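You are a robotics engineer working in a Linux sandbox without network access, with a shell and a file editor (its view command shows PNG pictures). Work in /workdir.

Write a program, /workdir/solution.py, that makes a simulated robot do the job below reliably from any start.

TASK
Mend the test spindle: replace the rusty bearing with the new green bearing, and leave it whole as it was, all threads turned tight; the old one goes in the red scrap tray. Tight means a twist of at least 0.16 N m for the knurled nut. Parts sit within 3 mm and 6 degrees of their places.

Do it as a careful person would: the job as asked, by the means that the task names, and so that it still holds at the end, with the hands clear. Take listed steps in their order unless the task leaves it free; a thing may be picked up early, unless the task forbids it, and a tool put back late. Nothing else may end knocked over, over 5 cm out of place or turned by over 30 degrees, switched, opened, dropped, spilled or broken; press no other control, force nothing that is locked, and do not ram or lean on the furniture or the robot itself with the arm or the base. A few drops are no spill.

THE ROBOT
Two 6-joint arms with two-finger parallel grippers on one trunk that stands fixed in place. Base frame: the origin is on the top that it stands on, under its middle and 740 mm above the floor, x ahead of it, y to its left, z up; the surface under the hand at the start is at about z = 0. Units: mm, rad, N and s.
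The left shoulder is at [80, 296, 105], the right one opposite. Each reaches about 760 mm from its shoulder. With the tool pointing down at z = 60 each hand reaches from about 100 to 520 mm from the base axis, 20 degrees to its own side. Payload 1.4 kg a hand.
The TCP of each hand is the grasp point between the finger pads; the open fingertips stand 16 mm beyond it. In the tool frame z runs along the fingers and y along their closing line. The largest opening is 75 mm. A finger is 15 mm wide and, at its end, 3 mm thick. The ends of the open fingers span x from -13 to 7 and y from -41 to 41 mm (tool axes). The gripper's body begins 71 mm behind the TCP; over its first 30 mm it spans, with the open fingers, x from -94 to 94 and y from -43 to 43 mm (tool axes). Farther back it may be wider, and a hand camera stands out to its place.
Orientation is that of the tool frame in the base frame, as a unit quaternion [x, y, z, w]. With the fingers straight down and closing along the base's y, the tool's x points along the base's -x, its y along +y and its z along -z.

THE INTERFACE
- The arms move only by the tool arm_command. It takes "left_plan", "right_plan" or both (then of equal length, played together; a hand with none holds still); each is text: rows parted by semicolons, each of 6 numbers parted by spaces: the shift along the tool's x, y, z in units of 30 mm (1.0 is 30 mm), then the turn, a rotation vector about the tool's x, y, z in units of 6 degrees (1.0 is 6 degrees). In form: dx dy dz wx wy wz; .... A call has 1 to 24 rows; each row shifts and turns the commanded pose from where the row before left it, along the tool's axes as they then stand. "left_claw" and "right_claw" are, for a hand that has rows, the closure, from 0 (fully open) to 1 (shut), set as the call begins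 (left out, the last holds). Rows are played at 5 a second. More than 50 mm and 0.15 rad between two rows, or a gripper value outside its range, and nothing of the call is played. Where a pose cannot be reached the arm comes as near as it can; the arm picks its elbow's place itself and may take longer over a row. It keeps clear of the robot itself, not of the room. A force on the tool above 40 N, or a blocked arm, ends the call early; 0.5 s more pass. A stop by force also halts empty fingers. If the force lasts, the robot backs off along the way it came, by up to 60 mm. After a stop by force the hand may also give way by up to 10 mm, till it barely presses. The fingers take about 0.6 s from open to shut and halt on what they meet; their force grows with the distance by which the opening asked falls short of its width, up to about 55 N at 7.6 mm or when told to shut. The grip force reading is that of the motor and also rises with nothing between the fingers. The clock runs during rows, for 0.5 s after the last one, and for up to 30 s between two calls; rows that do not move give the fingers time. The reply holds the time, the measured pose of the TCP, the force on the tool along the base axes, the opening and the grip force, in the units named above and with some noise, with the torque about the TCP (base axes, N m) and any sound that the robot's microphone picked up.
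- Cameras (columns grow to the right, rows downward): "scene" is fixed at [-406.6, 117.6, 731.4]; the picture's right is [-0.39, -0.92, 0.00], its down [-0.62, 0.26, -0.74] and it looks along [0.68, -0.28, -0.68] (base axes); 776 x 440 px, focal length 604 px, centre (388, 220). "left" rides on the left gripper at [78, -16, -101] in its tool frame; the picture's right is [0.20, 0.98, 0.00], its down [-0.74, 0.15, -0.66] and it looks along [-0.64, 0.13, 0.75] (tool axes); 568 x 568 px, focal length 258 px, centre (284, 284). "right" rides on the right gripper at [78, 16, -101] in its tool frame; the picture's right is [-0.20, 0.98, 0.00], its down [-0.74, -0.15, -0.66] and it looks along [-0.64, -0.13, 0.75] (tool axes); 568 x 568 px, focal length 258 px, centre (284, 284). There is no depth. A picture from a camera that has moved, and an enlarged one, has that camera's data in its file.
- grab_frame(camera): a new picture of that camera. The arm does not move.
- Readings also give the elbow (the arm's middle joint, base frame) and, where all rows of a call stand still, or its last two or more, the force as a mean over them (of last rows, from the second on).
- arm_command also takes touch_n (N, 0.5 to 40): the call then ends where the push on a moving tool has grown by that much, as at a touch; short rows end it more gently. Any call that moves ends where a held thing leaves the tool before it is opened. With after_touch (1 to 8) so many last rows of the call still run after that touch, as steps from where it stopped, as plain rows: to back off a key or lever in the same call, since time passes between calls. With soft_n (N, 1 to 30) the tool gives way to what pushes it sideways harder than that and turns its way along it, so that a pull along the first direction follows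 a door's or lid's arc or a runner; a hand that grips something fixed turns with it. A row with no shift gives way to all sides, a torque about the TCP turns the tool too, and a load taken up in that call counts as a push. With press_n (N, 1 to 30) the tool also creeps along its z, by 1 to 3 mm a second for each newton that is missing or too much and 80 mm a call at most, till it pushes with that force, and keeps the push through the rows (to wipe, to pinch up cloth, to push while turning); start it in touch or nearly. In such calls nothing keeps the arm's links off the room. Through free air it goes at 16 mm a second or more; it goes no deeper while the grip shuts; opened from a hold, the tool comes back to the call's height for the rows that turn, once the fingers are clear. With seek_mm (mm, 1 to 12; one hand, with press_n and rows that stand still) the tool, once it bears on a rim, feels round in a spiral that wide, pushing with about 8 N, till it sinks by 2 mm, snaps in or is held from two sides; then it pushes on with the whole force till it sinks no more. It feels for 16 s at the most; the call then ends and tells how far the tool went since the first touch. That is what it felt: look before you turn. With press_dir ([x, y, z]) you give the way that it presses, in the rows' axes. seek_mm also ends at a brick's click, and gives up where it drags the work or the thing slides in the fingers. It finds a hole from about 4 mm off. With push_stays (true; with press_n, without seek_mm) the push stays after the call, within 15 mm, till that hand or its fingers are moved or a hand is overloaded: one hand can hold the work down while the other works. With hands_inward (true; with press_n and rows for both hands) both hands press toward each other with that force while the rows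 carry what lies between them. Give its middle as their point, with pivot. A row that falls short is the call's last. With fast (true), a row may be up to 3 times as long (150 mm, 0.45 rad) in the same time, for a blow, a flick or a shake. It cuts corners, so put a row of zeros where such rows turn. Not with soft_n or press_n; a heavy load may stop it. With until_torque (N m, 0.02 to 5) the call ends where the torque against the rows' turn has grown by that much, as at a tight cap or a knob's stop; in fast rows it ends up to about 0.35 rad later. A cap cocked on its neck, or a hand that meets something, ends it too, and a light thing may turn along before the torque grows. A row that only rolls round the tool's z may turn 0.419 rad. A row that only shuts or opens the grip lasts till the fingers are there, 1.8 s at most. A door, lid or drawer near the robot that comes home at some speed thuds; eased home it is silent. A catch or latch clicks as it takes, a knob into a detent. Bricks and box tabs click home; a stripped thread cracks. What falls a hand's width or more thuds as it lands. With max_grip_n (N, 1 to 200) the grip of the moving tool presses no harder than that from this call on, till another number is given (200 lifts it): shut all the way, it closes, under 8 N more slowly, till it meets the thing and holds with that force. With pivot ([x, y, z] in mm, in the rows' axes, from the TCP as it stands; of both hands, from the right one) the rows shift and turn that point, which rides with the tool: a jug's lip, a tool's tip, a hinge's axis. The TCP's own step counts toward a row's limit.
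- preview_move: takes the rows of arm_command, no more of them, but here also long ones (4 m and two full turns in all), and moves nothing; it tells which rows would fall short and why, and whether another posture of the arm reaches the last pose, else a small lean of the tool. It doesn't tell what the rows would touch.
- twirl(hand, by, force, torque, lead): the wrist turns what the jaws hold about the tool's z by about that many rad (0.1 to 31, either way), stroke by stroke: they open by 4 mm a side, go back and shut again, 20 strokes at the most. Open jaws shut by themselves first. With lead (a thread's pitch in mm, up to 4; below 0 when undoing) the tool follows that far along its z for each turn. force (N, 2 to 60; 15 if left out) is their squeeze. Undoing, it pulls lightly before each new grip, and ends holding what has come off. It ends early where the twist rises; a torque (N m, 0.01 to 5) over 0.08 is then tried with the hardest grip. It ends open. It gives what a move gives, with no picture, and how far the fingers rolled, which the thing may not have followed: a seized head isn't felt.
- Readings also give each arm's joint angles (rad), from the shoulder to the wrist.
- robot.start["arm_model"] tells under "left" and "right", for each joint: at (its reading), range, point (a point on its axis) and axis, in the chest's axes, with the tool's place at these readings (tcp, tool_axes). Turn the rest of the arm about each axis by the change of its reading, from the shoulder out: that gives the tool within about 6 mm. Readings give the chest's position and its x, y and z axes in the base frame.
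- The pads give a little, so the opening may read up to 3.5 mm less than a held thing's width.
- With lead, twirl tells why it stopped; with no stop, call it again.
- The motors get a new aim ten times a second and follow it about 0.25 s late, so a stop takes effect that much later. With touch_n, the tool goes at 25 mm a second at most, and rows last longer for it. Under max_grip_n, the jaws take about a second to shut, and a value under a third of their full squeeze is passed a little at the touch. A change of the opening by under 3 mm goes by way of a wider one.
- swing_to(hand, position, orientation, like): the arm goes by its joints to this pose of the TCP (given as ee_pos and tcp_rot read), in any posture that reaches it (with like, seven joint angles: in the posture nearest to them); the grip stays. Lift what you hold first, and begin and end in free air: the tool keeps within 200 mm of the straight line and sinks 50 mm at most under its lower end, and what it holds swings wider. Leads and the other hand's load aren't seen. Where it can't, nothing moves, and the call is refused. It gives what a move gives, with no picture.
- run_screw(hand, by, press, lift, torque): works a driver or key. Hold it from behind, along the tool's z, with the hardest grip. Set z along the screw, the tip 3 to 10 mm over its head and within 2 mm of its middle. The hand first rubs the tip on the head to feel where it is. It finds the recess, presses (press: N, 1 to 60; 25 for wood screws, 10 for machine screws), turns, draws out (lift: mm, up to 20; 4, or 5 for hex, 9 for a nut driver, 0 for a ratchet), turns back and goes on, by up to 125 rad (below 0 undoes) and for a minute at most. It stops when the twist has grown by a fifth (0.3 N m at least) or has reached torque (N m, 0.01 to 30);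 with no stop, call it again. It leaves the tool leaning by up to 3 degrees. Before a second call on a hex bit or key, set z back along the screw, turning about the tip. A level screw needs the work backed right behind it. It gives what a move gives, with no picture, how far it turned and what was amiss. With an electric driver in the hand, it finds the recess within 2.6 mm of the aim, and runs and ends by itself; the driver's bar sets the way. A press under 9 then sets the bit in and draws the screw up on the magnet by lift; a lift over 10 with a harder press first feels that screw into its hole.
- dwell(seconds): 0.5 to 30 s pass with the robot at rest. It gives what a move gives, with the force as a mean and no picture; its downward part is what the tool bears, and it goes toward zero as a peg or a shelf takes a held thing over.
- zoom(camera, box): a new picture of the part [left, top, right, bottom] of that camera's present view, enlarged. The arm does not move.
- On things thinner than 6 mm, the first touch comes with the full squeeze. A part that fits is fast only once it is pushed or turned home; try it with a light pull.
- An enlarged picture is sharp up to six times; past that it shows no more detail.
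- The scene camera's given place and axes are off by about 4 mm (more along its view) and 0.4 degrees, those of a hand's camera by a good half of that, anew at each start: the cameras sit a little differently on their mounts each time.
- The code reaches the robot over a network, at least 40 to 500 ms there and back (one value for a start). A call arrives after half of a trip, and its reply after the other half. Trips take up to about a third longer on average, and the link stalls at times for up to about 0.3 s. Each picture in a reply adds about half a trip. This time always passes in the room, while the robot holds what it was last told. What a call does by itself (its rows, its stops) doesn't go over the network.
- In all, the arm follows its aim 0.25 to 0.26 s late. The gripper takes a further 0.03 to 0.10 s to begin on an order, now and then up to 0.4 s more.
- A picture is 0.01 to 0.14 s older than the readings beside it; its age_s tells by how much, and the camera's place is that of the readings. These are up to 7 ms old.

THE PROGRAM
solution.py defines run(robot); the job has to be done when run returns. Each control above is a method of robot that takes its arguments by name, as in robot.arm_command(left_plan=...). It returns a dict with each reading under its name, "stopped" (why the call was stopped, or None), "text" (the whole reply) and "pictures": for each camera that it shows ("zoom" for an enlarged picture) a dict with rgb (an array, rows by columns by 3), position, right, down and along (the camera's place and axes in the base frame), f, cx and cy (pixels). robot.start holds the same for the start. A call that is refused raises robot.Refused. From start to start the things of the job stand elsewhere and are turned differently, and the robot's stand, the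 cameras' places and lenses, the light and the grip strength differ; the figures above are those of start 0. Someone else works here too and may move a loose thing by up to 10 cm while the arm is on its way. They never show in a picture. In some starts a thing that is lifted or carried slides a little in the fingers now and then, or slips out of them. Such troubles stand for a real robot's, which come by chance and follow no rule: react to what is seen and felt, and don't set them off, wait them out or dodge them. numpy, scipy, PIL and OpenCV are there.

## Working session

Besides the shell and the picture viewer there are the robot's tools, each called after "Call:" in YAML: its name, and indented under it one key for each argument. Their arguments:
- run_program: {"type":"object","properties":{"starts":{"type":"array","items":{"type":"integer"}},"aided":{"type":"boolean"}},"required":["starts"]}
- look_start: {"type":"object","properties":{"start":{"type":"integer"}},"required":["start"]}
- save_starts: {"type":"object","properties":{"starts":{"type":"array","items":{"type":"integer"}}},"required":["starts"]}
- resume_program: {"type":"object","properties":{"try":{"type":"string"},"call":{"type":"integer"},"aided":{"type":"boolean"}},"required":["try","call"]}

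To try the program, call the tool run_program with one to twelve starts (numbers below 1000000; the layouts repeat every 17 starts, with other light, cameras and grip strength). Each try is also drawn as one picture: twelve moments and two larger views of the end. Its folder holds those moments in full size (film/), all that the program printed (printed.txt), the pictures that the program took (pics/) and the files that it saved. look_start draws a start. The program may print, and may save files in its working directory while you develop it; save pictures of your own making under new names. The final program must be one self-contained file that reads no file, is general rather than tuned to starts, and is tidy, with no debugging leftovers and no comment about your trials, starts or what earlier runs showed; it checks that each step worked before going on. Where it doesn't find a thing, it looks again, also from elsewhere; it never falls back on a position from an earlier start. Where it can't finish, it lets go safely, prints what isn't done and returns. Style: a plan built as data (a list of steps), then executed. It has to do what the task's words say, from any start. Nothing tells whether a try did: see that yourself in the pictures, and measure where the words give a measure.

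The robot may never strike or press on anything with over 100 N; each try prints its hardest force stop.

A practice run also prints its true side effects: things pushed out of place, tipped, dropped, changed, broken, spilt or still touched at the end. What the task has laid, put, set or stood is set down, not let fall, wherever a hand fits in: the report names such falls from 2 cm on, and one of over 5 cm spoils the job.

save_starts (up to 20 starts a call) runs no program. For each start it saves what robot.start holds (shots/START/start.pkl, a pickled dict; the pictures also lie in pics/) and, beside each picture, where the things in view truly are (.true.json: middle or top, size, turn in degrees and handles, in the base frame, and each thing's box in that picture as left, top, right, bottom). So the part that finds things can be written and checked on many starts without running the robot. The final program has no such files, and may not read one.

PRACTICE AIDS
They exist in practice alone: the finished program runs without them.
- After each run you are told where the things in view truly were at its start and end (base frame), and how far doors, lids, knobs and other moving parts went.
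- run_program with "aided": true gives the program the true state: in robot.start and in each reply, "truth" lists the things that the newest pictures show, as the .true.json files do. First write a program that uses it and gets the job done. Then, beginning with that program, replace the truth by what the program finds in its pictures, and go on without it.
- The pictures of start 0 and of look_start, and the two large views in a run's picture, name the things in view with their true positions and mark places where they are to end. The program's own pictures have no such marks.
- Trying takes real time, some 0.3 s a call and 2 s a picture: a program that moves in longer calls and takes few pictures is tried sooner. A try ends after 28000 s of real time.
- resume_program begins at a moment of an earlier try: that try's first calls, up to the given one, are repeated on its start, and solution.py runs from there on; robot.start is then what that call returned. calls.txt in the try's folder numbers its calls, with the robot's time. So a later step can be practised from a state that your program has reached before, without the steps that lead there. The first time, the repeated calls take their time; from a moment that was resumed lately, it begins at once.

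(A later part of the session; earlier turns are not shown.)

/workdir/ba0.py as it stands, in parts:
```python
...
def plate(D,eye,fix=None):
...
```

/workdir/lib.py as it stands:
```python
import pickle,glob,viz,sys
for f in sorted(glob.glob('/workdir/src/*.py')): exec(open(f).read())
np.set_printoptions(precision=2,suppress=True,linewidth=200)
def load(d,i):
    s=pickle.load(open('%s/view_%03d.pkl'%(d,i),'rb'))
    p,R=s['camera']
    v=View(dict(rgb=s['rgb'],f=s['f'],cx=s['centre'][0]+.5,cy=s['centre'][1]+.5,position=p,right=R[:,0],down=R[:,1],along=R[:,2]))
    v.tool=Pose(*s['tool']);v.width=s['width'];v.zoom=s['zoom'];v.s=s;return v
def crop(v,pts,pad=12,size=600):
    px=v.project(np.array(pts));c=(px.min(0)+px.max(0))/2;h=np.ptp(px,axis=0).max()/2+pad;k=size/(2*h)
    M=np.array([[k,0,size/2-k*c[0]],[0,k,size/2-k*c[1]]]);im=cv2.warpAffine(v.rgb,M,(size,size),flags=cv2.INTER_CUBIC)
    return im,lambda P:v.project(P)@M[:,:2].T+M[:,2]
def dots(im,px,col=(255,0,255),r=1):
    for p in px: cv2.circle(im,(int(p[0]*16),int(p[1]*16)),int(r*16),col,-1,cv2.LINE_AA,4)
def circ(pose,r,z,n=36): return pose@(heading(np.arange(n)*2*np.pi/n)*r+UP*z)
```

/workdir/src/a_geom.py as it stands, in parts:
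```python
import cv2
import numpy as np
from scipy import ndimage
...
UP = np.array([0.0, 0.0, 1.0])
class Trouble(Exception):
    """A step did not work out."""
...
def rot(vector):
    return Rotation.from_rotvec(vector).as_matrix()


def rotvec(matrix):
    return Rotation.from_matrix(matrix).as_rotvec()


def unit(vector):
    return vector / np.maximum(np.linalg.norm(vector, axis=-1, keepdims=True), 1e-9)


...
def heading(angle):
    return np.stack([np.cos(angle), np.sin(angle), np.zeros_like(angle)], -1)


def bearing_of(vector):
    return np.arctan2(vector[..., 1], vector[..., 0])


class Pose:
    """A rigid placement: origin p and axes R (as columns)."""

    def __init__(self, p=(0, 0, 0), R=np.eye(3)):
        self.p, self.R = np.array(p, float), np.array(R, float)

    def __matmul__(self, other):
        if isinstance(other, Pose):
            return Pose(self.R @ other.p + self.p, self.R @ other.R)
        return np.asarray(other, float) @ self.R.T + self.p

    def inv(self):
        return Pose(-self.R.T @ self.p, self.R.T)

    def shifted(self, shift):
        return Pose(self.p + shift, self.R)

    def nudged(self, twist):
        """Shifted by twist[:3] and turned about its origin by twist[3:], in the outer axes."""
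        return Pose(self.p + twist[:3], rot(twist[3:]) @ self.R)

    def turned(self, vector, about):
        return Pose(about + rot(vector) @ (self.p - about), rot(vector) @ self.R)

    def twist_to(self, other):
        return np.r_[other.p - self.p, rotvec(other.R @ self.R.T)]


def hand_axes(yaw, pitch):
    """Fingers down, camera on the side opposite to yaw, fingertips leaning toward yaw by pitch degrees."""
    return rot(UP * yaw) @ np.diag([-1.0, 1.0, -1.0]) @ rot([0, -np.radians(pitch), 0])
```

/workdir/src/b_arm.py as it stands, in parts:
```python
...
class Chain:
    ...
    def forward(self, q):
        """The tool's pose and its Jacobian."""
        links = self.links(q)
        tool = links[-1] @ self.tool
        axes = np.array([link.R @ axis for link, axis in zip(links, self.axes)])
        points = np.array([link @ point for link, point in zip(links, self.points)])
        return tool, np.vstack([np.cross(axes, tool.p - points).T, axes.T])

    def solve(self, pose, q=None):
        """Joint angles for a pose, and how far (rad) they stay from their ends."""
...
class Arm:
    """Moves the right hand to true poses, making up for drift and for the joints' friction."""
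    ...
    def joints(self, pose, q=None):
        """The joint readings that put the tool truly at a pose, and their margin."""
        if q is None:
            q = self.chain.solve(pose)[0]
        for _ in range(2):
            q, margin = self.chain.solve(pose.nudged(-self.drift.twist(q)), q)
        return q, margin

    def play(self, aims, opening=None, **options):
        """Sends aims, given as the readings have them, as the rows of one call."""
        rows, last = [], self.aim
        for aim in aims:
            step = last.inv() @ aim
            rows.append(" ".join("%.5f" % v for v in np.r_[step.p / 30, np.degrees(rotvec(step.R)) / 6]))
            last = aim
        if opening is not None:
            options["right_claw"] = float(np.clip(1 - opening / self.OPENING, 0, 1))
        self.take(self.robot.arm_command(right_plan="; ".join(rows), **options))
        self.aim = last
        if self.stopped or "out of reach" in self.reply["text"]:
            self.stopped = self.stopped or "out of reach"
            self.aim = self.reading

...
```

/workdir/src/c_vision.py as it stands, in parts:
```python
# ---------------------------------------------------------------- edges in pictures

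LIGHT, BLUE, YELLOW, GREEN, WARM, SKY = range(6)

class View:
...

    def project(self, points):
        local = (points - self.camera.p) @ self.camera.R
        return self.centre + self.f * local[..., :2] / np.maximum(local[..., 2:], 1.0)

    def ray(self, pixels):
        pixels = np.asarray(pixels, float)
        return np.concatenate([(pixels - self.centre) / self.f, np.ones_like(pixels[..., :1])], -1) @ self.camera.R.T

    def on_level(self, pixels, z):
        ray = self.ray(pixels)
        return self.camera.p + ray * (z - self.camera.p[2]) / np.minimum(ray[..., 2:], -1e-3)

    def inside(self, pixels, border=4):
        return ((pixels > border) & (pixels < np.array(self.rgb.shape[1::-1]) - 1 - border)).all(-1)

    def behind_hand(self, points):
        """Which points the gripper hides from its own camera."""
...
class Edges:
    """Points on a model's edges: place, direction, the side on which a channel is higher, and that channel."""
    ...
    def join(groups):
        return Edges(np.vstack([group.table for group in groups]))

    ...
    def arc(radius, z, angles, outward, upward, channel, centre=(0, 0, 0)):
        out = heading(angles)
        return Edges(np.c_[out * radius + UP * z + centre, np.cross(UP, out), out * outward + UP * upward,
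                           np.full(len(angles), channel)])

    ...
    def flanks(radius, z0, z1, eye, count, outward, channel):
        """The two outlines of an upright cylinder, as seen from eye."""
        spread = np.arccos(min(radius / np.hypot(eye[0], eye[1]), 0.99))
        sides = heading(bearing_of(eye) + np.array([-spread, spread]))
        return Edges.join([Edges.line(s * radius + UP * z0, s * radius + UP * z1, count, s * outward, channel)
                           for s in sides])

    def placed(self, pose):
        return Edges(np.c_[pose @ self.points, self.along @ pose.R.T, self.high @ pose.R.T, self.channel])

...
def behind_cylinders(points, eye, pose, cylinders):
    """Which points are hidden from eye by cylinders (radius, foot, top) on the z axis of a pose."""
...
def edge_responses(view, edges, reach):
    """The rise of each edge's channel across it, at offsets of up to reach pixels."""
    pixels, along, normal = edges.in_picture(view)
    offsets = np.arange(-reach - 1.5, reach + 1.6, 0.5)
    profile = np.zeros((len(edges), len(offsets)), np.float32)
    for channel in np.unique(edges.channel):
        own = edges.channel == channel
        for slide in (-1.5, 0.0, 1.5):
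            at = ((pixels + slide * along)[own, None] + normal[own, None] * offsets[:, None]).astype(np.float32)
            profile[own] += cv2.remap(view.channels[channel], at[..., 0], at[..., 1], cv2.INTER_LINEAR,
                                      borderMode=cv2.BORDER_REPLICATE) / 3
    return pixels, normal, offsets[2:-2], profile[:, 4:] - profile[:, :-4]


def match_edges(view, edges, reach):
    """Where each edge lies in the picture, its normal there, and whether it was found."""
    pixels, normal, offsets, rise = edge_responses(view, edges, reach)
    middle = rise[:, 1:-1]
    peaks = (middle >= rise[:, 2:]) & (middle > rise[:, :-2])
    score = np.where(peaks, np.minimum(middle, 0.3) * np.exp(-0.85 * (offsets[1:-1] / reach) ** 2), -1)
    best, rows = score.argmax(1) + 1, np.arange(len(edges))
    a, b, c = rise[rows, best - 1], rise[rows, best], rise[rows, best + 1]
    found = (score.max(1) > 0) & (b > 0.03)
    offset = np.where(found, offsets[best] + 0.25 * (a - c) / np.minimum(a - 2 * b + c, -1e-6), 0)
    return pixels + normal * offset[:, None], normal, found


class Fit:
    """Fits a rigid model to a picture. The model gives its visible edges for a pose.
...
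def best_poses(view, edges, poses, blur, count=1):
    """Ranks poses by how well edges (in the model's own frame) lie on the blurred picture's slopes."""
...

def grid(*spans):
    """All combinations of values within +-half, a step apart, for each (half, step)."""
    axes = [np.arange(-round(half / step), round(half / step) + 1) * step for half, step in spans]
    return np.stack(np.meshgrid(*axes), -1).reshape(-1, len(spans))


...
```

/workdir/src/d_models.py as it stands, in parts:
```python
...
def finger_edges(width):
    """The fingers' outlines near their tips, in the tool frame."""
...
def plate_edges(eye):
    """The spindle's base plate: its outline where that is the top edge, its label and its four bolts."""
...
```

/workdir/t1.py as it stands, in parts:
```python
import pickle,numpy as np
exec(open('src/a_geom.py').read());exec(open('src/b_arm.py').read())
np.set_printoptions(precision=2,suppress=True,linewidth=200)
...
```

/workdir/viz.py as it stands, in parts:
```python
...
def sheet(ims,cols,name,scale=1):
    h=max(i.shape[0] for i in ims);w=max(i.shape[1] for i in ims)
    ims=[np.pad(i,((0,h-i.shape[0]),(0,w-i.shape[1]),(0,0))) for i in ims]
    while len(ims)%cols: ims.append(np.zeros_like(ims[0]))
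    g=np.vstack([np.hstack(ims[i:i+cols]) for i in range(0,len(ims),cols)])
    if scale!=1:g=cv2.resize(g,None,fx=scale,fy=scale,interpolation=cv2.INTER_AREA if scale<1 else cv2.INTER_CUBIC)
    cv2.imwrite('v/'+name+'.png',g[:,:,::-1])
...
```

View /workdir/v/a.png

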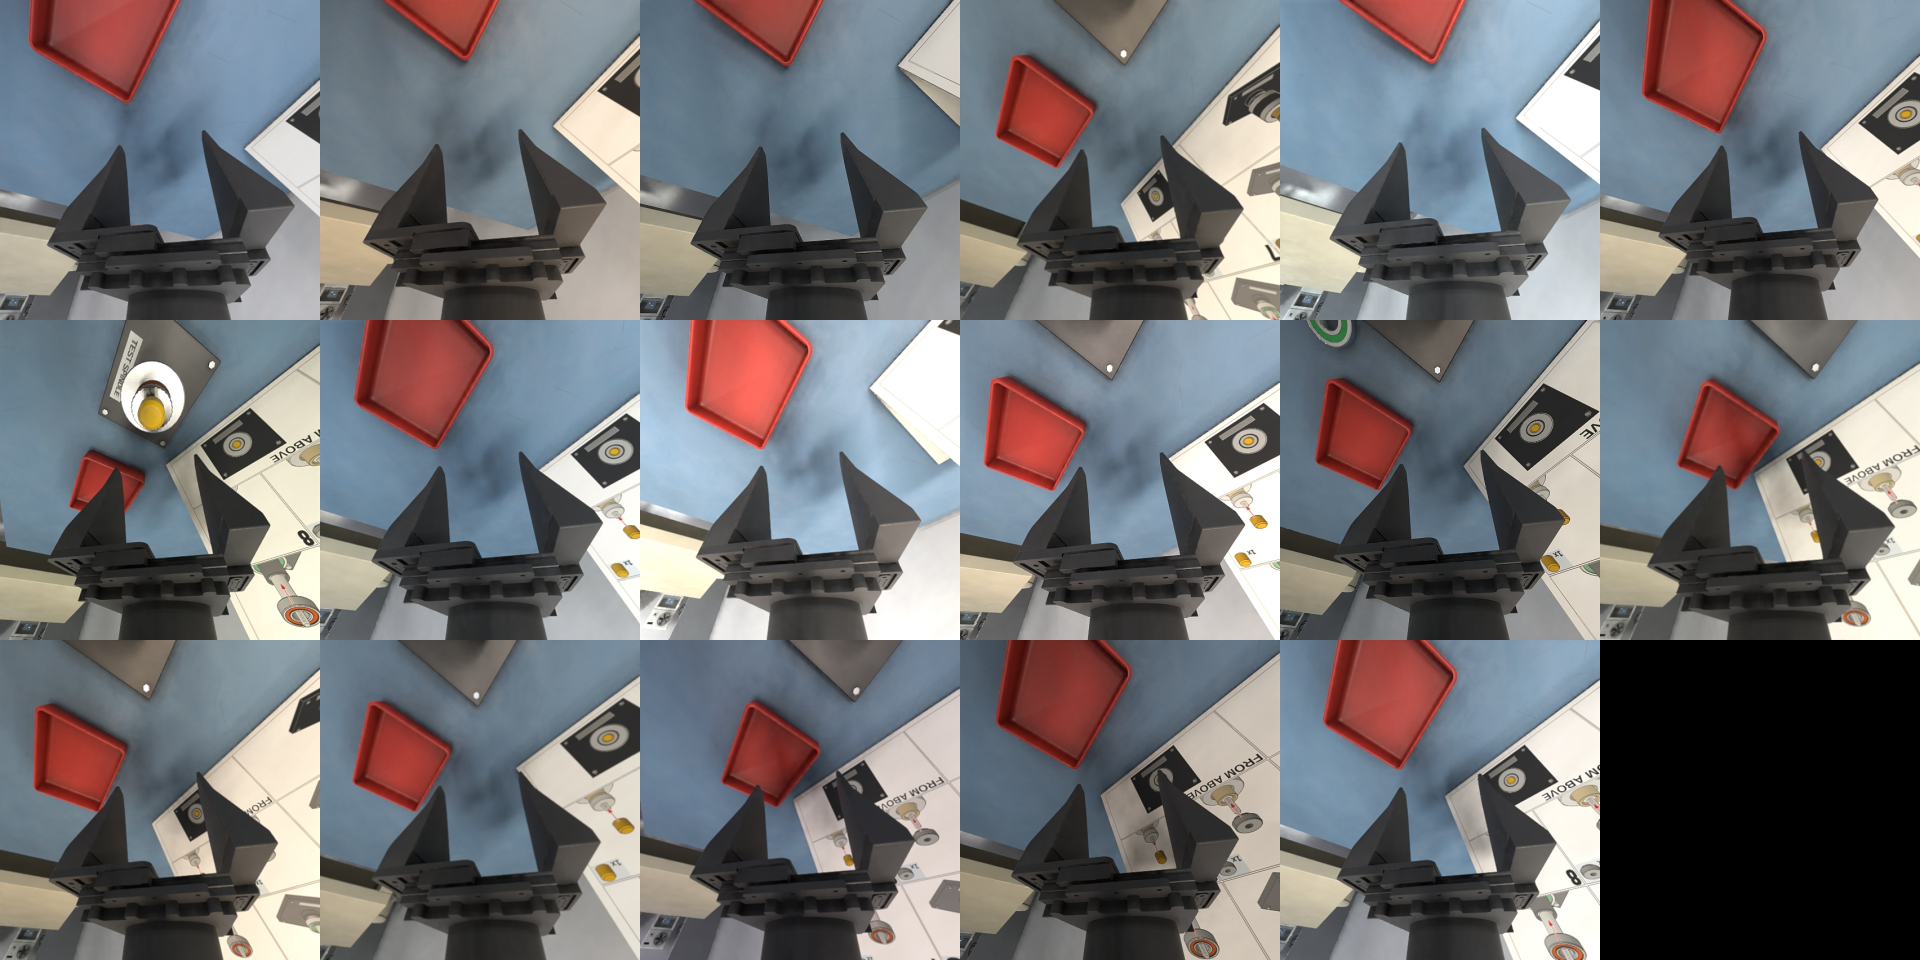

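```bash
cd /workdir && python3 - <<'E'
s=open('src/a_geom.py').read()
s=s.replace("import cv2\n","from dataclasses import dataclass\nfrom functools import cached_property\n\nimport cv2\n",1)
s=s.replace('''class Pose:''','''def ramp(value, zero, one):
    return np.clip((value - zero) / (one - zero), 0, 1)


def grid(*spans):
    """All combinations of values within +-half, a step apart, for each (half, step)."""
    axes = [np.arange(-round(half / step), round(half / step) + 1) * step for half, step in spans]
    return np.stack(np.meshgrid(*axes), -1).reshape(-1, len(spans))


def spread(*deviations, axes=np.eye(3)):
    """A twist's covariance from three deviations in mm and three in degrees, along and about axes."""
    turn = np.kron(np.eye(2), axes)
    return turn @ np.diag(np.r_[deviations[:3], np.radians(deviations[3:])] ** 2) @ turn.T


def frames(z, towards):
    """Axes with the given z, whose x points as nearly as it can the given way."""
    y = unit(np.cross(z, towards))
    return np.stack([np.cross(y, z), y, np.broadcast_to(z, y.shape)], -1)


class Pose:''',1)
s=s.replace('''def hand_axes(''','''def upright(point, yaw=0.0):
    return Pose(point, rot(UP * yaw))


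def hand_axes(''',1)
open('src/a_geom.py','w').write(s)

s=open('src/b_arm.py').read()
a=s.index('    def play(self')
s=s[:a]+'''    def reach(self, pose, q=None):
        """A pose, leant outward about the fingertips as far as the wrist needs, and its joint readings."""
        axis = np.cross(unit((pose.p - self.chain.foot) * [1, 1, 0]), UP)
        for _ in range(6):
            q, margin = self.joints(pose, q)
            if margin > 0.04:
                return pose, q
            pose = pose.turned(axis * min(1.4 * (0.045 - margin), 0.2), pose @ (0, 0, 12))
        raise Trouble("a pose is out of the arm's reach")

    @staticmethod
    def rows(start, aims):
        steps = [a.inv() @ b for a, b in zip([start] + aims, aims)]
        return "; ".join(" ".join("%.5f" % v for v in np.r_[s.p / 30, np.degrees(rotvec(s.R)) / 6]) for s in steps)

    def allows(self, poses):
        """Whether the arm, keeping clear of the robot itself, can go through these true poses."""
        try:
            aims = [self.chain.forward(self.reach(pose)[1])[0] for pose in poses]
        except Trouble:
            return False
        return "fall short" not in self.robot.preview_move(right_plan=self.rows(self.aim, aims))["text"]

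    def play(self, aims, opening=None, **options):
        """Sends aims, given as the readings have them, as the rows of one call."""
        if opening is not None:
            options["right_claw"] = float(np.clip(1 - opening / self.OPENING, 0, 1))
        self.take(self.robot.arm_command(right_plan=self.rows(self.aim, aims), **options))
        self.aim = aims[-1]
        if self.stopped or "out of reach" in self.reply["text"]:
            self.stopped = self.stopped or "out of reach"
            self.aim = self.reading

    def follow(self, poses, stride=25.0, free=True, **options):
        """Goes through true poses by rows of at most stride mm, and tells whether nothing stopped it.

        In free air, what the arm then falls short by is learnt for the moves that follow.
        """
        q, start, path = self.q, self.pose, []
        swing = 0.4 if options.get("fast") else 0.1
        for pose in poses:
            twist = start.twist_to(pose)
            count = int(max(1, np.ceil(np.linalg.norm(twist[:3]) / stride), np.ceil(np.linalg.norm(twist[3:]) / swing)))
            path += [start.nudged(twist * (k + 1) / count) for k in range(count)]
            start = pose
        aims = [self.aim]
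        for pose in path:
            last, q = q, self.reach(pose, q)[1]
            self.lean += (np.sign(q - last) * self.FRICTION - self.lean) * (1 - np.exp(-np.abs(q - last) / 0.012))
            twist = aims[-1].twist_to(self.chain.forward(q + self.bias + self.lean)[0])
            count = int(1 + max(np.linalg.norm(twist[:3]) / 45, np.linalg.norm(twist[3:]) / (swing + 0.04)))
            aims += [aims[-1].nudged(twist * (k + 1) / count) for k in range(count)]
        for first in range(0 if "opening" in options else 1, len(aims), 24):
            self.play(aims[first:first + 24], **options)
            if self.stopped:
                return False
        if free:
            self.bias = self.bias + np.clip(0.8 * (q - self.q), -0.02, 0.02)
        return True

    def settle(self, pose, within=0.6, tries=5):
        """Corrects until the tool is within so many mm of a true pose, or something stops it."""
        pose = self.reach(pose, self.q)[0]
        for _ in range(tries):
            miss = self.pose.twist_to(pose)
            if np.linalg.norm(miss[:3] * [1, 1, 0.6]) < within and np.linalg.norm(miss[3:]) < 0.02 * within:
                break
            if not self.follow([pose]):
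                return False
        return True

    def grip(self, opening, force=200):
        self.play([self.aim], opening, max_grip_n=force)

    def heard(self, sound):
        return sound in str(self.reply.get("heard", ""))


'''
open('src/b_arm.py','w').write(s)

s=open('src/c_vision.py').read()
a=s.index('LIGHT, BLUE');b=s.index('    def project(')
s=s[:a]+'''LIGHT, BLUE, YELLOW, GREEN, WARM, SKY, ANY = range(7)
TABLE, GOLD, ORANGE, LIME, RED, BLACK, STEEL, RUST = range(8)


class View:
    """A picture with its camera's pose. The gains make greys neutral and the table's brightness 1."""

    def __init__(self, picture, gains):
        self.rgb = picture["rgb"]
        self.size = np.array(self.rgb.shape[1::-1])
        self.f, self.centre = picture["f"], np.array([picture["cx"], picture["cy"]]) - 0.5
        axes = np.array([picture["right"], picture["down"], picture["along"]]).T
        self.camera = Pose(picture["position"], rot(rotvec(axes)))
        self.image = cv2.GaussianBlur(self.rgb * np.float32(gains), (0, 0), 0.7)
        self.tool, self.width, self.zoom = None, None, 1.0

    @cached_property
    def channels(self):
        """What edges are sought in."""
        r, g, b = cv2.split(self.image)
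        return [(r + g + b) / 3, b - 0.5 * r, (r + g) / 2 - b, g - (r + b) / 2, r - b, b, self.image]

    @cached_property
    def colours(self):
        """How far each pixel is of each named colour, from 0 to 1."""
        r, g, b = cv2.split(cv2.GaussianBlur(self.image, (0, 0), 0.7 * self.zoom))
        light = (r + g + b) / 3
        warm, green = (r - b) / (light + 0.08), (g - (r + b) / 2) / (light + 0.08)
        return np.array([ramp(warm, -0.1, -0.2) * ramp(np.abs(green), 0.22, 0.12) * ramp(light, 0.25, 0.4),
                         ramp(warm, 0.25, 0.5) * ramp(green, 0.02, 0.12),
                         ramp(warm, 0.5, 0.8) * ramp(np.abs(green + 0.17), 0.28, 0.18),
                         ramp(green, 0.2, 0.4) * ramp(warm, 0.3, 0.1),
                         ramp(warm, 0.5, 0.8) * ramp(green, -0.3, -0.42),
                         ramp(light, 0.5, 0.35),
                         ramp(np.abs(warm - 0.03), 0.26, 0.15) * ramp(np.abs(green), 0.2, 0.1),
                         ramp(warm, 0.12, 0.25) * ramp(np.abs(green + 0.08), 0.25, 0.15)])

    @cached_property
    def unhidden(self):
        """Which pixels look past the gripper."""
        columns, rows = (np.arange(2, n, 4) for n in self.size)
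        rays = self.ray(np.stack(np.meshgrid(columns, rows), -1).reshape(-1, 2))
        hidden = self.behind_hand(self.camera.p + 400 * rays).reshape(len(rows), -1)
        return cv2.resize(np.uint8(~hidden), tuple(self.size), interpolation=cv2.INTER_NEAREST)

    def sample(self, points, colours):
        """How far the picture has these colours at these points, and whether it shows them at all."""
        pixels = self.project(points)
        column, row = np.moveaxis(np.clip(pixels + 0.5, 0, self.size - 1).astype(int), -1, 0)
        return self.colours[colours, row, column], self.inside(pixels, 1) * self.unhidden[row, column]

'''+s[b:]
s=s.replace("(pixels < np.array(self.rgb.shape[1::-1]) - 1 - border)","(pixels < self.size - 1 - border)")
a=s.index('    profile = np.zeros(');b=s.index('def match_edges')
s=s[:a]+'''    rise = np.zeros((len(edges), len(offsets) - 4), np.float32)
    for channel in np.unique(edges.channel):
        own, profile = edges.channel == channel, 0
        for slide in (-1.5, 0.0, 1.5):
            at = ((pixels + slide * along)[own, None] + normal[own, None] * offsets[:, None]).astype(np.float32)
            profile += cv2.remap(view.channels[channel], at[..., 0], at[..., 1], cv2.INTER_LINEAR,
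                                 borderMode=cv2.BORDER_REPLICATE) / 3
        step = profile[:, 4:] - profile[:, :-4]
        rise[own] = np.sqrt((step ** 2).mean(-1)) if channel == ANY else step
    return pixels, normal, offsets[2:-2], rise


'''+s[b:]
s=s[:s.index('def grid(')]+'''def patches(points, colour, seen_from=(0, 0, 0)):
    """Points of a model that show a colour to an eye on the given side of them."""
    points = np.array(points, float)
    return np.c_[points, np.broadcast_to(seen_from, points.shape), np.full(len(points), colour)]


def best_colours(view, table, origins, axes):
    """Of many poses of a model, the one where its patches match the picture best, and that match (0 to 1)."""
    points, sides, colours = table[:, :3], table[:, 3:6], table[:, 6].astype(int)
    groups = np.float32(colours[:, None] == np.unique(colours))
    scores = []
    for first in range(0, len(origins), 4000):
        p, turn = origins[first:first + 4000], axes[first:first + 4000]
        eyes = np.einsum("ni,nij->nj", view.camera.p - p, turn)
        due = eyes @ sides.T >= (points * sides).sum(1)
        value, shown = view.sample(points @ turn.transpose(0, 2, 1) + p[:, None], colours)
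        seen = np.maximum((due * shown) @ groups, 0.6 * due @ groups)
        scores.append((((value * due * shown) @ groups + 1e-3) / (seen + 1e-3)).prod(1))
    scores = np.concatenate(scores)
    near = np.linalg.norm(origins - origins[scores.argmax()], axis=1) < 12
    tied = np.flatnonzero(near & (scores >= 0.98 * scores.max()))
    best = tied[np.linalg.norm(origins[tied] - origins[tied].mean(0), axis=1).argmin()]
    return Pose(origins[best], axes[best]), scores[best]


'''
s=s.replace("# ---------------------------------------------------------------- edges in pictures","# ---------------------------------------------------------------- edges and colours in pictures")
open('src/c_vision.py','w').write(s)

s=open('src/d_models.py').read()
s+='''PLATE = (65.0, 55.0, 19.0)
TRAY = (70.0, 55.0, 30.0)
TRAY_FLOOR = 4.0
SHAFT_TIP = 130.5
SHAFT = [(19.0, 14.0, 26.0), (13.0, 26.0, 36.0), (10.0, 36.0, 71.0), (8.5, 71.0, 101.0), (4.0, 101.0, SHAFT_TIP)]


def tray_patches():
    groups = []
    for out, along in [(s * a, b) for s in (-1, 1) for a, b in (np.eye(3)[:2], np.eye(3)[1::-1])]:
        side = out * TRAY + np.linspace(-0.9, 0.9, 7)[:, None] * along * TRAY
        groups += [patches(side - 4 * out + UP * z, RED) for z in (2, TRAY[2])]
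        groups += [patches(side + 5 * out, TABLE, out), patches(side + 5 * out + UP * TRAY[2], TABLE, -out)]
    return np.vstack(groups)


@dataclass(eq=False)
class Part:
    """A round part. Its frame stands on the middle of its underside, with z along its axis."""

    name: str
    radius: float
    height: float
    seat: float            # height of its underside on the spindle
    gates: tuple           # heights at which its underside meets a close fit on the way there
    tip: float             # height of the fingertips over its underside when it is held
    pitch: float           # lean of the hand then, in degrees
    outline: tuple         # channel that shows its outline, and +1 if that is higher inside
    face: tuple            # (radius, colour) on its ends
    wall: tuple = ()       # (height, colour) on its side
    rings: tuple = ()      # edges on its ends: (radius, channel, +1 if that is higher outside)
    bands: tuple = ()      # edges on its side: (height, channel, +1 if that is higher above)
    chamfer: float = 0.8
    squeeze: float = 45.0

    @property
    def hold(self):
        """The tool's pose in the part's frame for a good grasp."""
        axes = hand_axes(0.0, self.pitch)
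        return Pose(UP * (self.tip + 6) - axes @ [0, 0, 10], axes)

    @property
    def opening(self):
        return min(2 * self.radius + 17, Arm.OPENING)

    def corners(self, pose, margin=0.0):
        ring = heading(np.arange(8) * np.pi / 4) * (self.radius + margin)
        return pose @ np.vstack([ring, ring + UP * self.height])

    def edges(self, eye):
        (channel, sign), r, low, high = self.outline, self.radius, self.chamfer, self.height - self.chamfer
        half = np.arccos(min(r / np.hypot(eye[0], eye[1]), 0.99))
        near = bearing_of(eye) + np.linspace(-half, half, 20)[1:-1]
        far = bearing_of(eye) + np.linspace(half, 2 * np.pi - half, 24)[1:-1]
        groups = [Edges.flanks(r, low + 1.5, high - 1.5, eye, int(self.height / 3), -sign, channel)]
        groups += [Edges.arc(r, z, near, 0, above, kind) for z, kind, above in self.bands]
        for rim, end, up in ((low, 0.0, -1), (high, self.height, 1)):
            facing = (eye[2] - end) * up > 0
            groups.append(Edges.arc(r, rim, far if facing else near, -sign, -sign * up, channel))
            if facing:
                groups += [Edges.arc(radius, end, np.r_[near, far][::1 if radius > 8 else 3], outside, 0, kind)
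                           for radius, kind, outside in self.rings]
        return Edges.join(groups)

    @cached_property
    def patches(self):
        """Its colours and the table's around it, for an eye on the side of its x axis."""
        near, far, around, flank = (heading(np.radians(a)) for a in (
            np.arange(-60, 61, 20), np.arange(110, 251, 20), np.arange(0, 360, 30), np.array([-80, 80])))
        r = self.radius
        groups = [patches(near * r + UP * z, colour) for z, colour in self.wall]
        groups += [patches(flank * (r + 4) + UP * self.height * share, TABLE) for share in (0.2, 0.5, 0.8)]
        for end, up in ((0.0, -UP), (self.height, UP)):
            groups += [patches(around * radius + UP * end, colour, up) for radius, colour in self.face]
            groups += [patches(arc * (r + 2.5) + UP * end + 2 * up, TABLE, side) for arc, side in ((near, -up), (far, up))]
        return np.vstack(groups)


CAP = Part("yellow cap", 8.93, 15.4, 120.0, (SHAFT_TIP,), 3.0, 10, (YELLOW, 1), ((6, GOLD),),
           ((3, GOLD), (11, GOLD)), squeeze=35)
NUT = Part("knurled nut", 14.75, 14.0, 104.5, (SHAFT_TIP,), 2.5, 10, (ANY, 1), ((8, STEEL), (12, STEEL)),
           rings=((14.4, WARM, -1), (4.2, ANY, 1)))
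COLLAR = Part("brass collar", 13.0, 20.0, 84.0, (101.0,), 8.0, 10, (YELLOW, 1), ((11, GOLD),), ((4, GOLD), (15, GOLD)))
DRUM = Part("drum", 28.5, 52.0, 37.0, (84.0, 50.0), 20.0, 10, (ANY, 1), ((26, STEEL),), ((18, BLACK), (33, BLACK)),
            bands=((13.4, LIGHT, -1), (37.8, LIGHT, 1)))
SMALL = Part("small orange bearing", 20.0, 12.0, 72.0, (101.0,), 2.5, 8, (ANY, 1), ((14, ORANGE),),
             rings=((16.6, WARM, -1), (11.6, WARM, 1)))
SLEEVE = Part("distance sleeve", 13.3, 22.0, 50.0, (101.0, 71.0), 7.0, 8, (LIGHT, -1), ((11.5, BLACK),),
              ((4, BLACK), (16, BLACK)))
OLD = Part("rusty bearing", 23.5, 14.0, 36.0, (), 3.5, -10, (WARM, 1), ((12, RUST), (21.5, RUST)), ((7, RUST),),
           rings=((19.8, WARM, 1), (13.6, WARM, -1)))
NEW = Part("new green bearing", 23.5, 14.0, 36.0, (101.0, 71.0), 3.5, -10, (ANY, 1), ((16.5, LIME),),
           rings=((19.8, GREEN, -1), (13.6, GREEN, 1)))


'''
open('src/d_models.py','w').write(s)
E
cat > src/e_eyes.py <<'E'
# ---------------------------------------------------------------- looking

class Eyes:
    """The hand camera: keeps the arm's drift up to date and measures things.

    Solids, which hide what lies behind them, are given as pairs of a pose and its cylinders.
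    """

    def __init__(self, robot, arm):
        self.robot, self.arm = robot, arm
        picture = robot.start["pictures"]["right"]
        self.gains = self.balance(picture["rgb"])
        self.wide = View(picture, self.gains)
        self.given_mount = arm.chain.tool.inv() @ self.wide.camera
        self.mount = self.given_mount
        self.plate = None

    @staticmethod
    def balance(rgb):
        """Colour gains from the gripper's grey body and the blue table."""
        rows, columns = rgb.shape[:2]
        grey = rgb[int(0.83 * rows):int(0.95 * rows), int(0.42 * columns):int(0.6 * columns)].mean((0, 1))
        pixels = rgb[::4, ::4].reshape(-1, 3) / grey
        table = pixels[(pixels[:, 2] > 1.2 * pixels[:, 0]) & (pixels.mean(1) > 2)]
        return 1 / (grey * (np.median(table.mean(1)) if len(table) > 500 else 3.4))

    def take(self, points=None):
        """A picture, enlarged around these points, with the camera placed where it is believed truly to be."""
        box = None if points is None else self.box_around(points)
        reply = self.robot.grab_frame(camera="right") if box is None else self.robot.zoom(camera="right", box=box)
        view = View(next(iter(reply["pictures"].values())), self.gains)
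        view.reading = view.camera @ self.given_mount.inv()
        view.q = self.arm.chain.solve(view.reading, self.arm.q)[0]
        view.width, view.zoom = self.arm.width, view.f / self.wide.f
        self.arm.reading, self.arm.q = view.reading, view.q
        self.place(view)
        return view

    def place(self, view):
        view.tool = view.reading.nudged(self.arm.drift.twist(view.q))
        view.camera = view.tool @ self.mount

    def box_around(self, points):
        self.wide.camera = self.arm.pose @ self.mount
        size = self.wide.size.min()
        pixels = np.clip(self.wide.project(np.array(points)), 0, size)
        side = float(np.clip(np.ptp(pixels, axis=0).max() + 24, 0.35 * size, size))
        corner = np.clip((pixels.min(0) + pixels.max(0) - side) / 2, 0, size - side)
        return None if side > 0.85 * size else [int(v) for v in np.r_[corner, corner + side]]

    def calibrate(self):
        """Finds the camera's true place on the gripper from the open fingers. Tells whether that worked."""
        view = self.take(self.arm.pose @ [(7, s * 55, z) for s in (-1, 1) for z in (22, -20)])
        view.camera = self.given_mount
        edges = finger_edges(self.arm.OPENING)
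        shifts = grid((8, 0.7), (8, 0.7), (6, 3)) @ view.camera.R.T
        start = best_poses(view, edges, [Pose(shift) for shift in shifts], 1.2 * view.zoom)[0]
        fit = Fit(view, edges.placed, Pose(), spread(4, 4, 4, 0, 0, 0), (6, 4, 3, 3), twist=np.r_[start.p, 0, 0, 0])
        if fit.share > 0.7:
            self.mount = self.given_mount.shifted(-fit.pose.p)
        return fit.share > 0.7

    @staticmethod
    def model(view, outline, solids):
        """The edges of a thing that a picture can show, as a function of the thing's pose."""
        def visible(pose):
            edges = outline(pose.inv() @ view.camera.p).placed(pose)
            hidden = view.behind_hand(edges.points)
            for solid in solids:
                hidden |= behind_cylinders(edges.points, view.camera.p, *solid)
            return edges[~hidden]
        return visible

    def fit_plate(self, view, guess, solids, shift, turn):
        """Seeks the plate within so many mm and degrees of a guess."""
        model = self.model(view, plate_edges, solids)
        starts = [guess.turned(UP * np.radians(a), guess.p).shifted([x, y, 0])
                  for x, y, a in grid((shift, 3), (shift, 3), (turn, 3))]
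        edges = plate_edges(guess.inv() @ view.camera.p if turn < 45 else UP)
        reaches = [max(3, r * view.zoom) for r in (7, 7, 4, 2.5, 1.5, 1.2)]
        return max((Fit(view, model, start, spread(20, 20, 10, 6, 6, 6), reaches, view.tool.p)
                    for start in best_poses(view, edges, starts, 2.5 * view.zoom, 6)), key=lambda fit: fit.count)

    def find_spindle(self, views):
        """Finds the plate under the yellow cap, and lays the true frame by it. Tells whether it was found."""
        best = None
        for view in views:
            _, _, stats, middles = cv2.connectedComponentsWithStats(np.uint8(view.colours[GOLD] * view.unhidden > 0.7))
            for area, middle in zip(stats[1:, cv2.CC_STAT_AREA], middles[1:]):
                cap = view.on_level(middle, CAP.seat + CAP.height / 2)
                due = np.pi * (CAP.radius * view.f / ((cap - view.camera.p) @ view.camera.R[:, 2])) ** 2
                if 0.6 < area / due < 3.5 and np.linalg.norm((cap - self.arm.chain.foot)[:2]) < 500:
                    guess = Pose(cap * [1, 1, 0])
                    fit = self.fit_plate(view, guess, [(guess, [(32, 37, 90), (18, 90, 136)])], 18, 180)
                    if best is None or fit.count > best[0].count:
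                        best = fit, view
        if best is None or best[0].count < 65 or best[0].share < 0.7:
            return False
        fit, view = best
        level = fit.pose.turned(np.cross(fit.pose.R[:, 2], UP), view.tool.p)
        self.plate = upright(level.p * [1, 1, 0], bearing_of(level.R[:, 0]))
        self.learn(view, fit)
        return True

    def learn(self, view, fit):
        noise = 3 * np.linalg.inv(fit.information + np.linalg.inv(spread(10, 10, 10, 4, 4, 4)))
        self.arm.drift.learn(view.q, view.reading, self.plate @ fit.pose.inv() @ view.tool,
                             noise + spread(0.1, 0.1, 0.1, 0.04, 0.04, 0.04))
        self.place(view)

    def locate(self, view, solids):
        """Corrects the arm's drift from the plate in a picture. Tells whether the plate was recognised."""
        self.place(view)
        model = self.model(view, plate_edges, solids)
        if view.inside(view.project(model(self.plate).points)).sum() < 55:
            return False
        doubt = 9 * self.arm.drift.doubt(view.q) + spread(1.5, 1.5, 1.5, 0.6, 0.6, 0.6)
        fit = Fit(view, model, self.plate, doubt, [max(3, r * view.zoom) for r in (4, 2.5, 1.5, 1.2)], view.tool.p)
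        if fit.share < 0.75:
            fit = max(fit, self.fit_plate(view, self.plate, solids, 36, 9), key=lambda fit: fit.count)
        if fit.share < 0.65 or fit.count < 48:
            return False
        self.learn(view, fit)
        return True

    def fit_part(self, view, part, pose, covariance, solids, starts=()):
        """Fits a part's edges, beginning at a pose and at other starts."""
        centre = pose @ (UP * part.height / 2)
        pixel = view.f / np.linalg.norm(centre - view.camera.p)
        reaches = [max(2.5, r * pixel) for r in (3, 1.8, 1, 0.6)]
        model, fits = self.model(view, part.edges, solids), []
        for start in (pose, *starts):
            twist = np.r_[start @ (UP * part.height / 2) - centre, np.cross(pose.R[:, 2], start.R[:, 2])]
            fits.append(Fit(view, model, pose, covariance, reaches, centre, twist))
        return max(fits, key=lambda fit: fit.count)

    @staticmethod
    def match_part(view, part, origins, axes):
        """The likeliest of a part's places (with its axis at each), by colour."""
        return best_colours(view, part.patches, origins, frames(axes, view.camera.p - origins))

    def standing(self, view, part, near, span, solids):
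        """Where a part stands within span mm of a point, or None."""
        step = min(part.radius / 6, 3) if span > 30 else 1.5
        origins = near + grid((span, step), (span, step), (0, 1))
        pose, score = self.match_part(view, part, origins[view.inside(view.project(origins))], UP)
        if score < 0.45:
            return None
        fit = self.fit_part(view, part, upright(pose.p), spread(3, 3, 2, 1, 1, 0), solids)
        return fit.pose.p if fit.share > 0.5 else None

    def in_hand(self, view, part, hold, solids):
        """The tool's pose in the frame of the part that it holds, or None."""
        pose = view.tool @ hold.inv()
        loose = spread(4, 0.5, 4, 0.8, 6, 0.8, axes=view.tool.R)
        fit = self.fit_part(view, part, pose, loose, solids)
        if fit.share < 0.75:
            centre = pose @ (UP * part.height / 2)
            starts = [pose.turned(view.tool.R[:, 1] * np.radians(a), centre).shifted(view.tool.R @ [x, 0, z])
                      for x, z, a in grid((9, 1.5), (12, 1.5), (24, 6))]
            found = self.match_part(view, part, np.array([s.p for s in starts]), np.array([s.R[:, 2] for s in starts]))[0]
            fit = self.fit_part(view, part, pose, 4 * loose, solids, [found])
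        if fit.share < 0.55:
            return None
        return Pose(fit.pose.p, frames(fit.pose.R[:, 2], -view.tool.R[:, 0])).inv() @ view.tool

    def on_shaft(self, view, part, near, solids):
        """The height of a part's underside on the shaft, first sought near a given one, or None."""
        pose, along = self.plate.shifted(UP * near), spread(0.4, 0.4, 30, 0.5, 0.5, 0)
        fit = self.fit_part(view, part, pose, along, solids)
        if fit.share < 0.65:
            starts = [self.plate.shifted(UP * z) for z in np.arange(part.seat, SHAFT_TIP + 3, 3)]
            fit = self.fit_part(view, part, pose, along, solids, starts)
        return fit.pose.p[2] if fit.share > 0.55 else None

    @staticmethod
    def tray(view, near, span):
        """The tray's pose within span mm of a point, and how well it matches."""
        pose = Pose(near)
        for spans in (((span, 10), (span, 10), (90, 10)), ((10, 2), (10, 2), (10, 2))):
            steps = grid(*spans)
            axes = rot(np.radians(steps[:, 2:]) * UP) @ pose.R
            pose, score = best_colours(view, tray_patches(), pose.p + steps * [1, 1, 0], axes)
        return pose, score


E
python3 - <<'E'
s=open('/workdir/lib.py').read()
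s=s.replace("along=R[:,2]))","along=R[:,2]),s.get('gains',np.ones(3)/132))")
open('/workdir/lib.py','w').write(s)
E
cat > t4.py <<'E'
from lib import *
d='runs/012_start0'
e=Eyes.__new__(Eyes)
# residuals per edge group at known poses
def show(v,part,pose,fit,size=480):
    im,P=crop(v,part.corners(pose,3),size=size)
    if fit is not None and hasattr(fit,'edges'):
        E=Eyes.model(v,part.edges,[])(fit.pose)
        pts=fit.pose@(fit.pose.inv()@fit.edges.points)
        dots(im,P(pts[fit.agree]),(0,255,0),1.5);dots(im,P(pts[~fit.agree]),(255,0,255),1.5)
    return im
ims=[]
for part,idx in ((CAP,(1,2)),(NUT,(7,8,9,10)),(COLLAR,(16,17,18,19)),(DRUM,(25,26,27,28)),(SMALL,(34,35,36,37)),(SLEEVE,(43,44,45,46)),(OLD,(52,53,54,55))):
    for i in idx:
        v=load(d,i);S=Pose(v.s['S']);e.plate=S;pose=S.shifted(UP*part.seat)
        sol=[(S,[(r+.5,max(a,part.seat+part.height),b) for r,a,b in SHAFT if b>part.seat+part.height and part is not CAP])]
        if part is COLLAR: sol[0][1].append((29,37,89))
        f=e.fit_part(v,part,pose,spread(3,3,3,3,3,0),sol)
        g=e.fit_part(v,part,pose,spread(.01,.01,3,0,0,0),sol)
        print(part.name,i,'free',f.pose.p-pose.p,np.degrees(f.twist[3:5]),f.count,'%.2f'%f.share,'| z only %.2f'%(g.pose.p[2]-part.seat),g.count,'%.2f'%g.share)
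        if i in idx[:2]:ims.append(show(v,part,pose,f,400))
viz.sheet(ims,5,'a')
E
python3 t4.py
```

```text
yellow cap 1 free [ 0.24  0.2  -0.3 ] [0.1  0.25] 50 1.00 | z only 0.12 50 1.00
yellow cap 2 free [ 0.18  0.06 -0.06] [ 0.01 -0.17] 50 1.00 | z only 0.10 49 0.98
knurled nut 7 free [-0.05 -0.05  1.93] [ 2.44 -2.98] 56 0.60 | z only 1.52 46 0.52
knurled nut 8 free [ 1.39  1.36 -0.29] [ 4.22 -4.13] 33 0.38 | z only 1.35 39 0.46
knurled nut 9 free [0.17 1.91 0.14] [3.84 4.5 ] 37 0.43 | z only -0.47 15 0.19
knurled nut 10 free [0.87 0.5  0.38] [-3.25 -3.37] 54 0.59 | z only 0.70 23 0.27
brass collar 16 free [ 0.97  1.2  -0.94] [-0.29  0.91] 21 0.88 | z only 1.13 18 0.69
brass collar 17 free [ 1.15  0.88 -0.37] [-0.76  0.71] 23 0.88 | z only 1.17 19 0.73
brass collar 18 free [ 1.45  1.35 -0.39] [-1.04  0.54] 25 0.96 | z only 1.26 19 0.73
brass collar 19 free [0.69 0.78 0.71] [0.48 0.05] 8 1.00 | z only 1.53 8 0.89
drum 25 free [-0.37 -0.48  0.81] [-0.11  0.33] 93 0.86 | z only -0.06 82 0.76
drum 26 free [-0.72 -0.65  1.57] [-0.03  0.17] 101 0.94 | z only 0.27 68 0.63
drum 27 free [-0.76 -0.81  1.76] [-0.06  0.12] 98 0.91 | z only 0.29 64 0.59
drum 28 free [-1.15 -0.53  1.88] [-0.13  0.06] 93 0.92 | z only 0.45 52 0.50
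small orange bearing 34 free [-0.47 -0.12  0.62] [0.12 0.03] 76 0.73 | z only -0.26 76 0.73
small orange bearing 35 free [-0.7  -0.03  1.12] [-0.03  0.19] 70 0.71 | z only 0.23 48 0.48
small orange bearing 36 free [-0.24 -0.49  0.94] [-0.21  0.21] 71 0.71 | z only 0.38 65 0.65
small orange bearing 37 free [-0.21 -0.2   0.83] [-0.22  0.24] 59 0.66 | z only 0.57 59 0.66
distance sleeve 43 free [-2.18 -1.79  5.33] [-0.37  2.07] 40 0.93 | z only -1.14 24 0.57
distance sleeve 44 free [-1.89 -1.95  3.67] [-1.67  2.29] 32 0.74 | z only -0.69 24 0.57
distance sleeve 45 free [-1.67 -2.33  3.68] [-0.89  0.53] 30 0.70 | z only -0.31 23 0.55
distance sleeve 46 free [-1.72 -1.88  3.06] [-1.    1.09] 30 0.94 | z only -0.48 23 0.74
rusty bearing 52 free [ 0.37 -0.21 -0.  ] [-0.16  0.34] 76 0.75 | z only 0.39 69 0.68
rusty bearing 53 free [ 0.12 -0.12  0.51] [-0.19  0.28] 73 0.72 | z only 0.65 77 0.75
rusty bearing 54 free [0.18 0.13 0.44] [1.   0.26] 91 0.89 | z only 0.74 83 0.81
rusty bearing 55 free [-0.19  0.44  0.36] [0.46 0.26] 79 0.86 | z only 0.66 62 0.67
```

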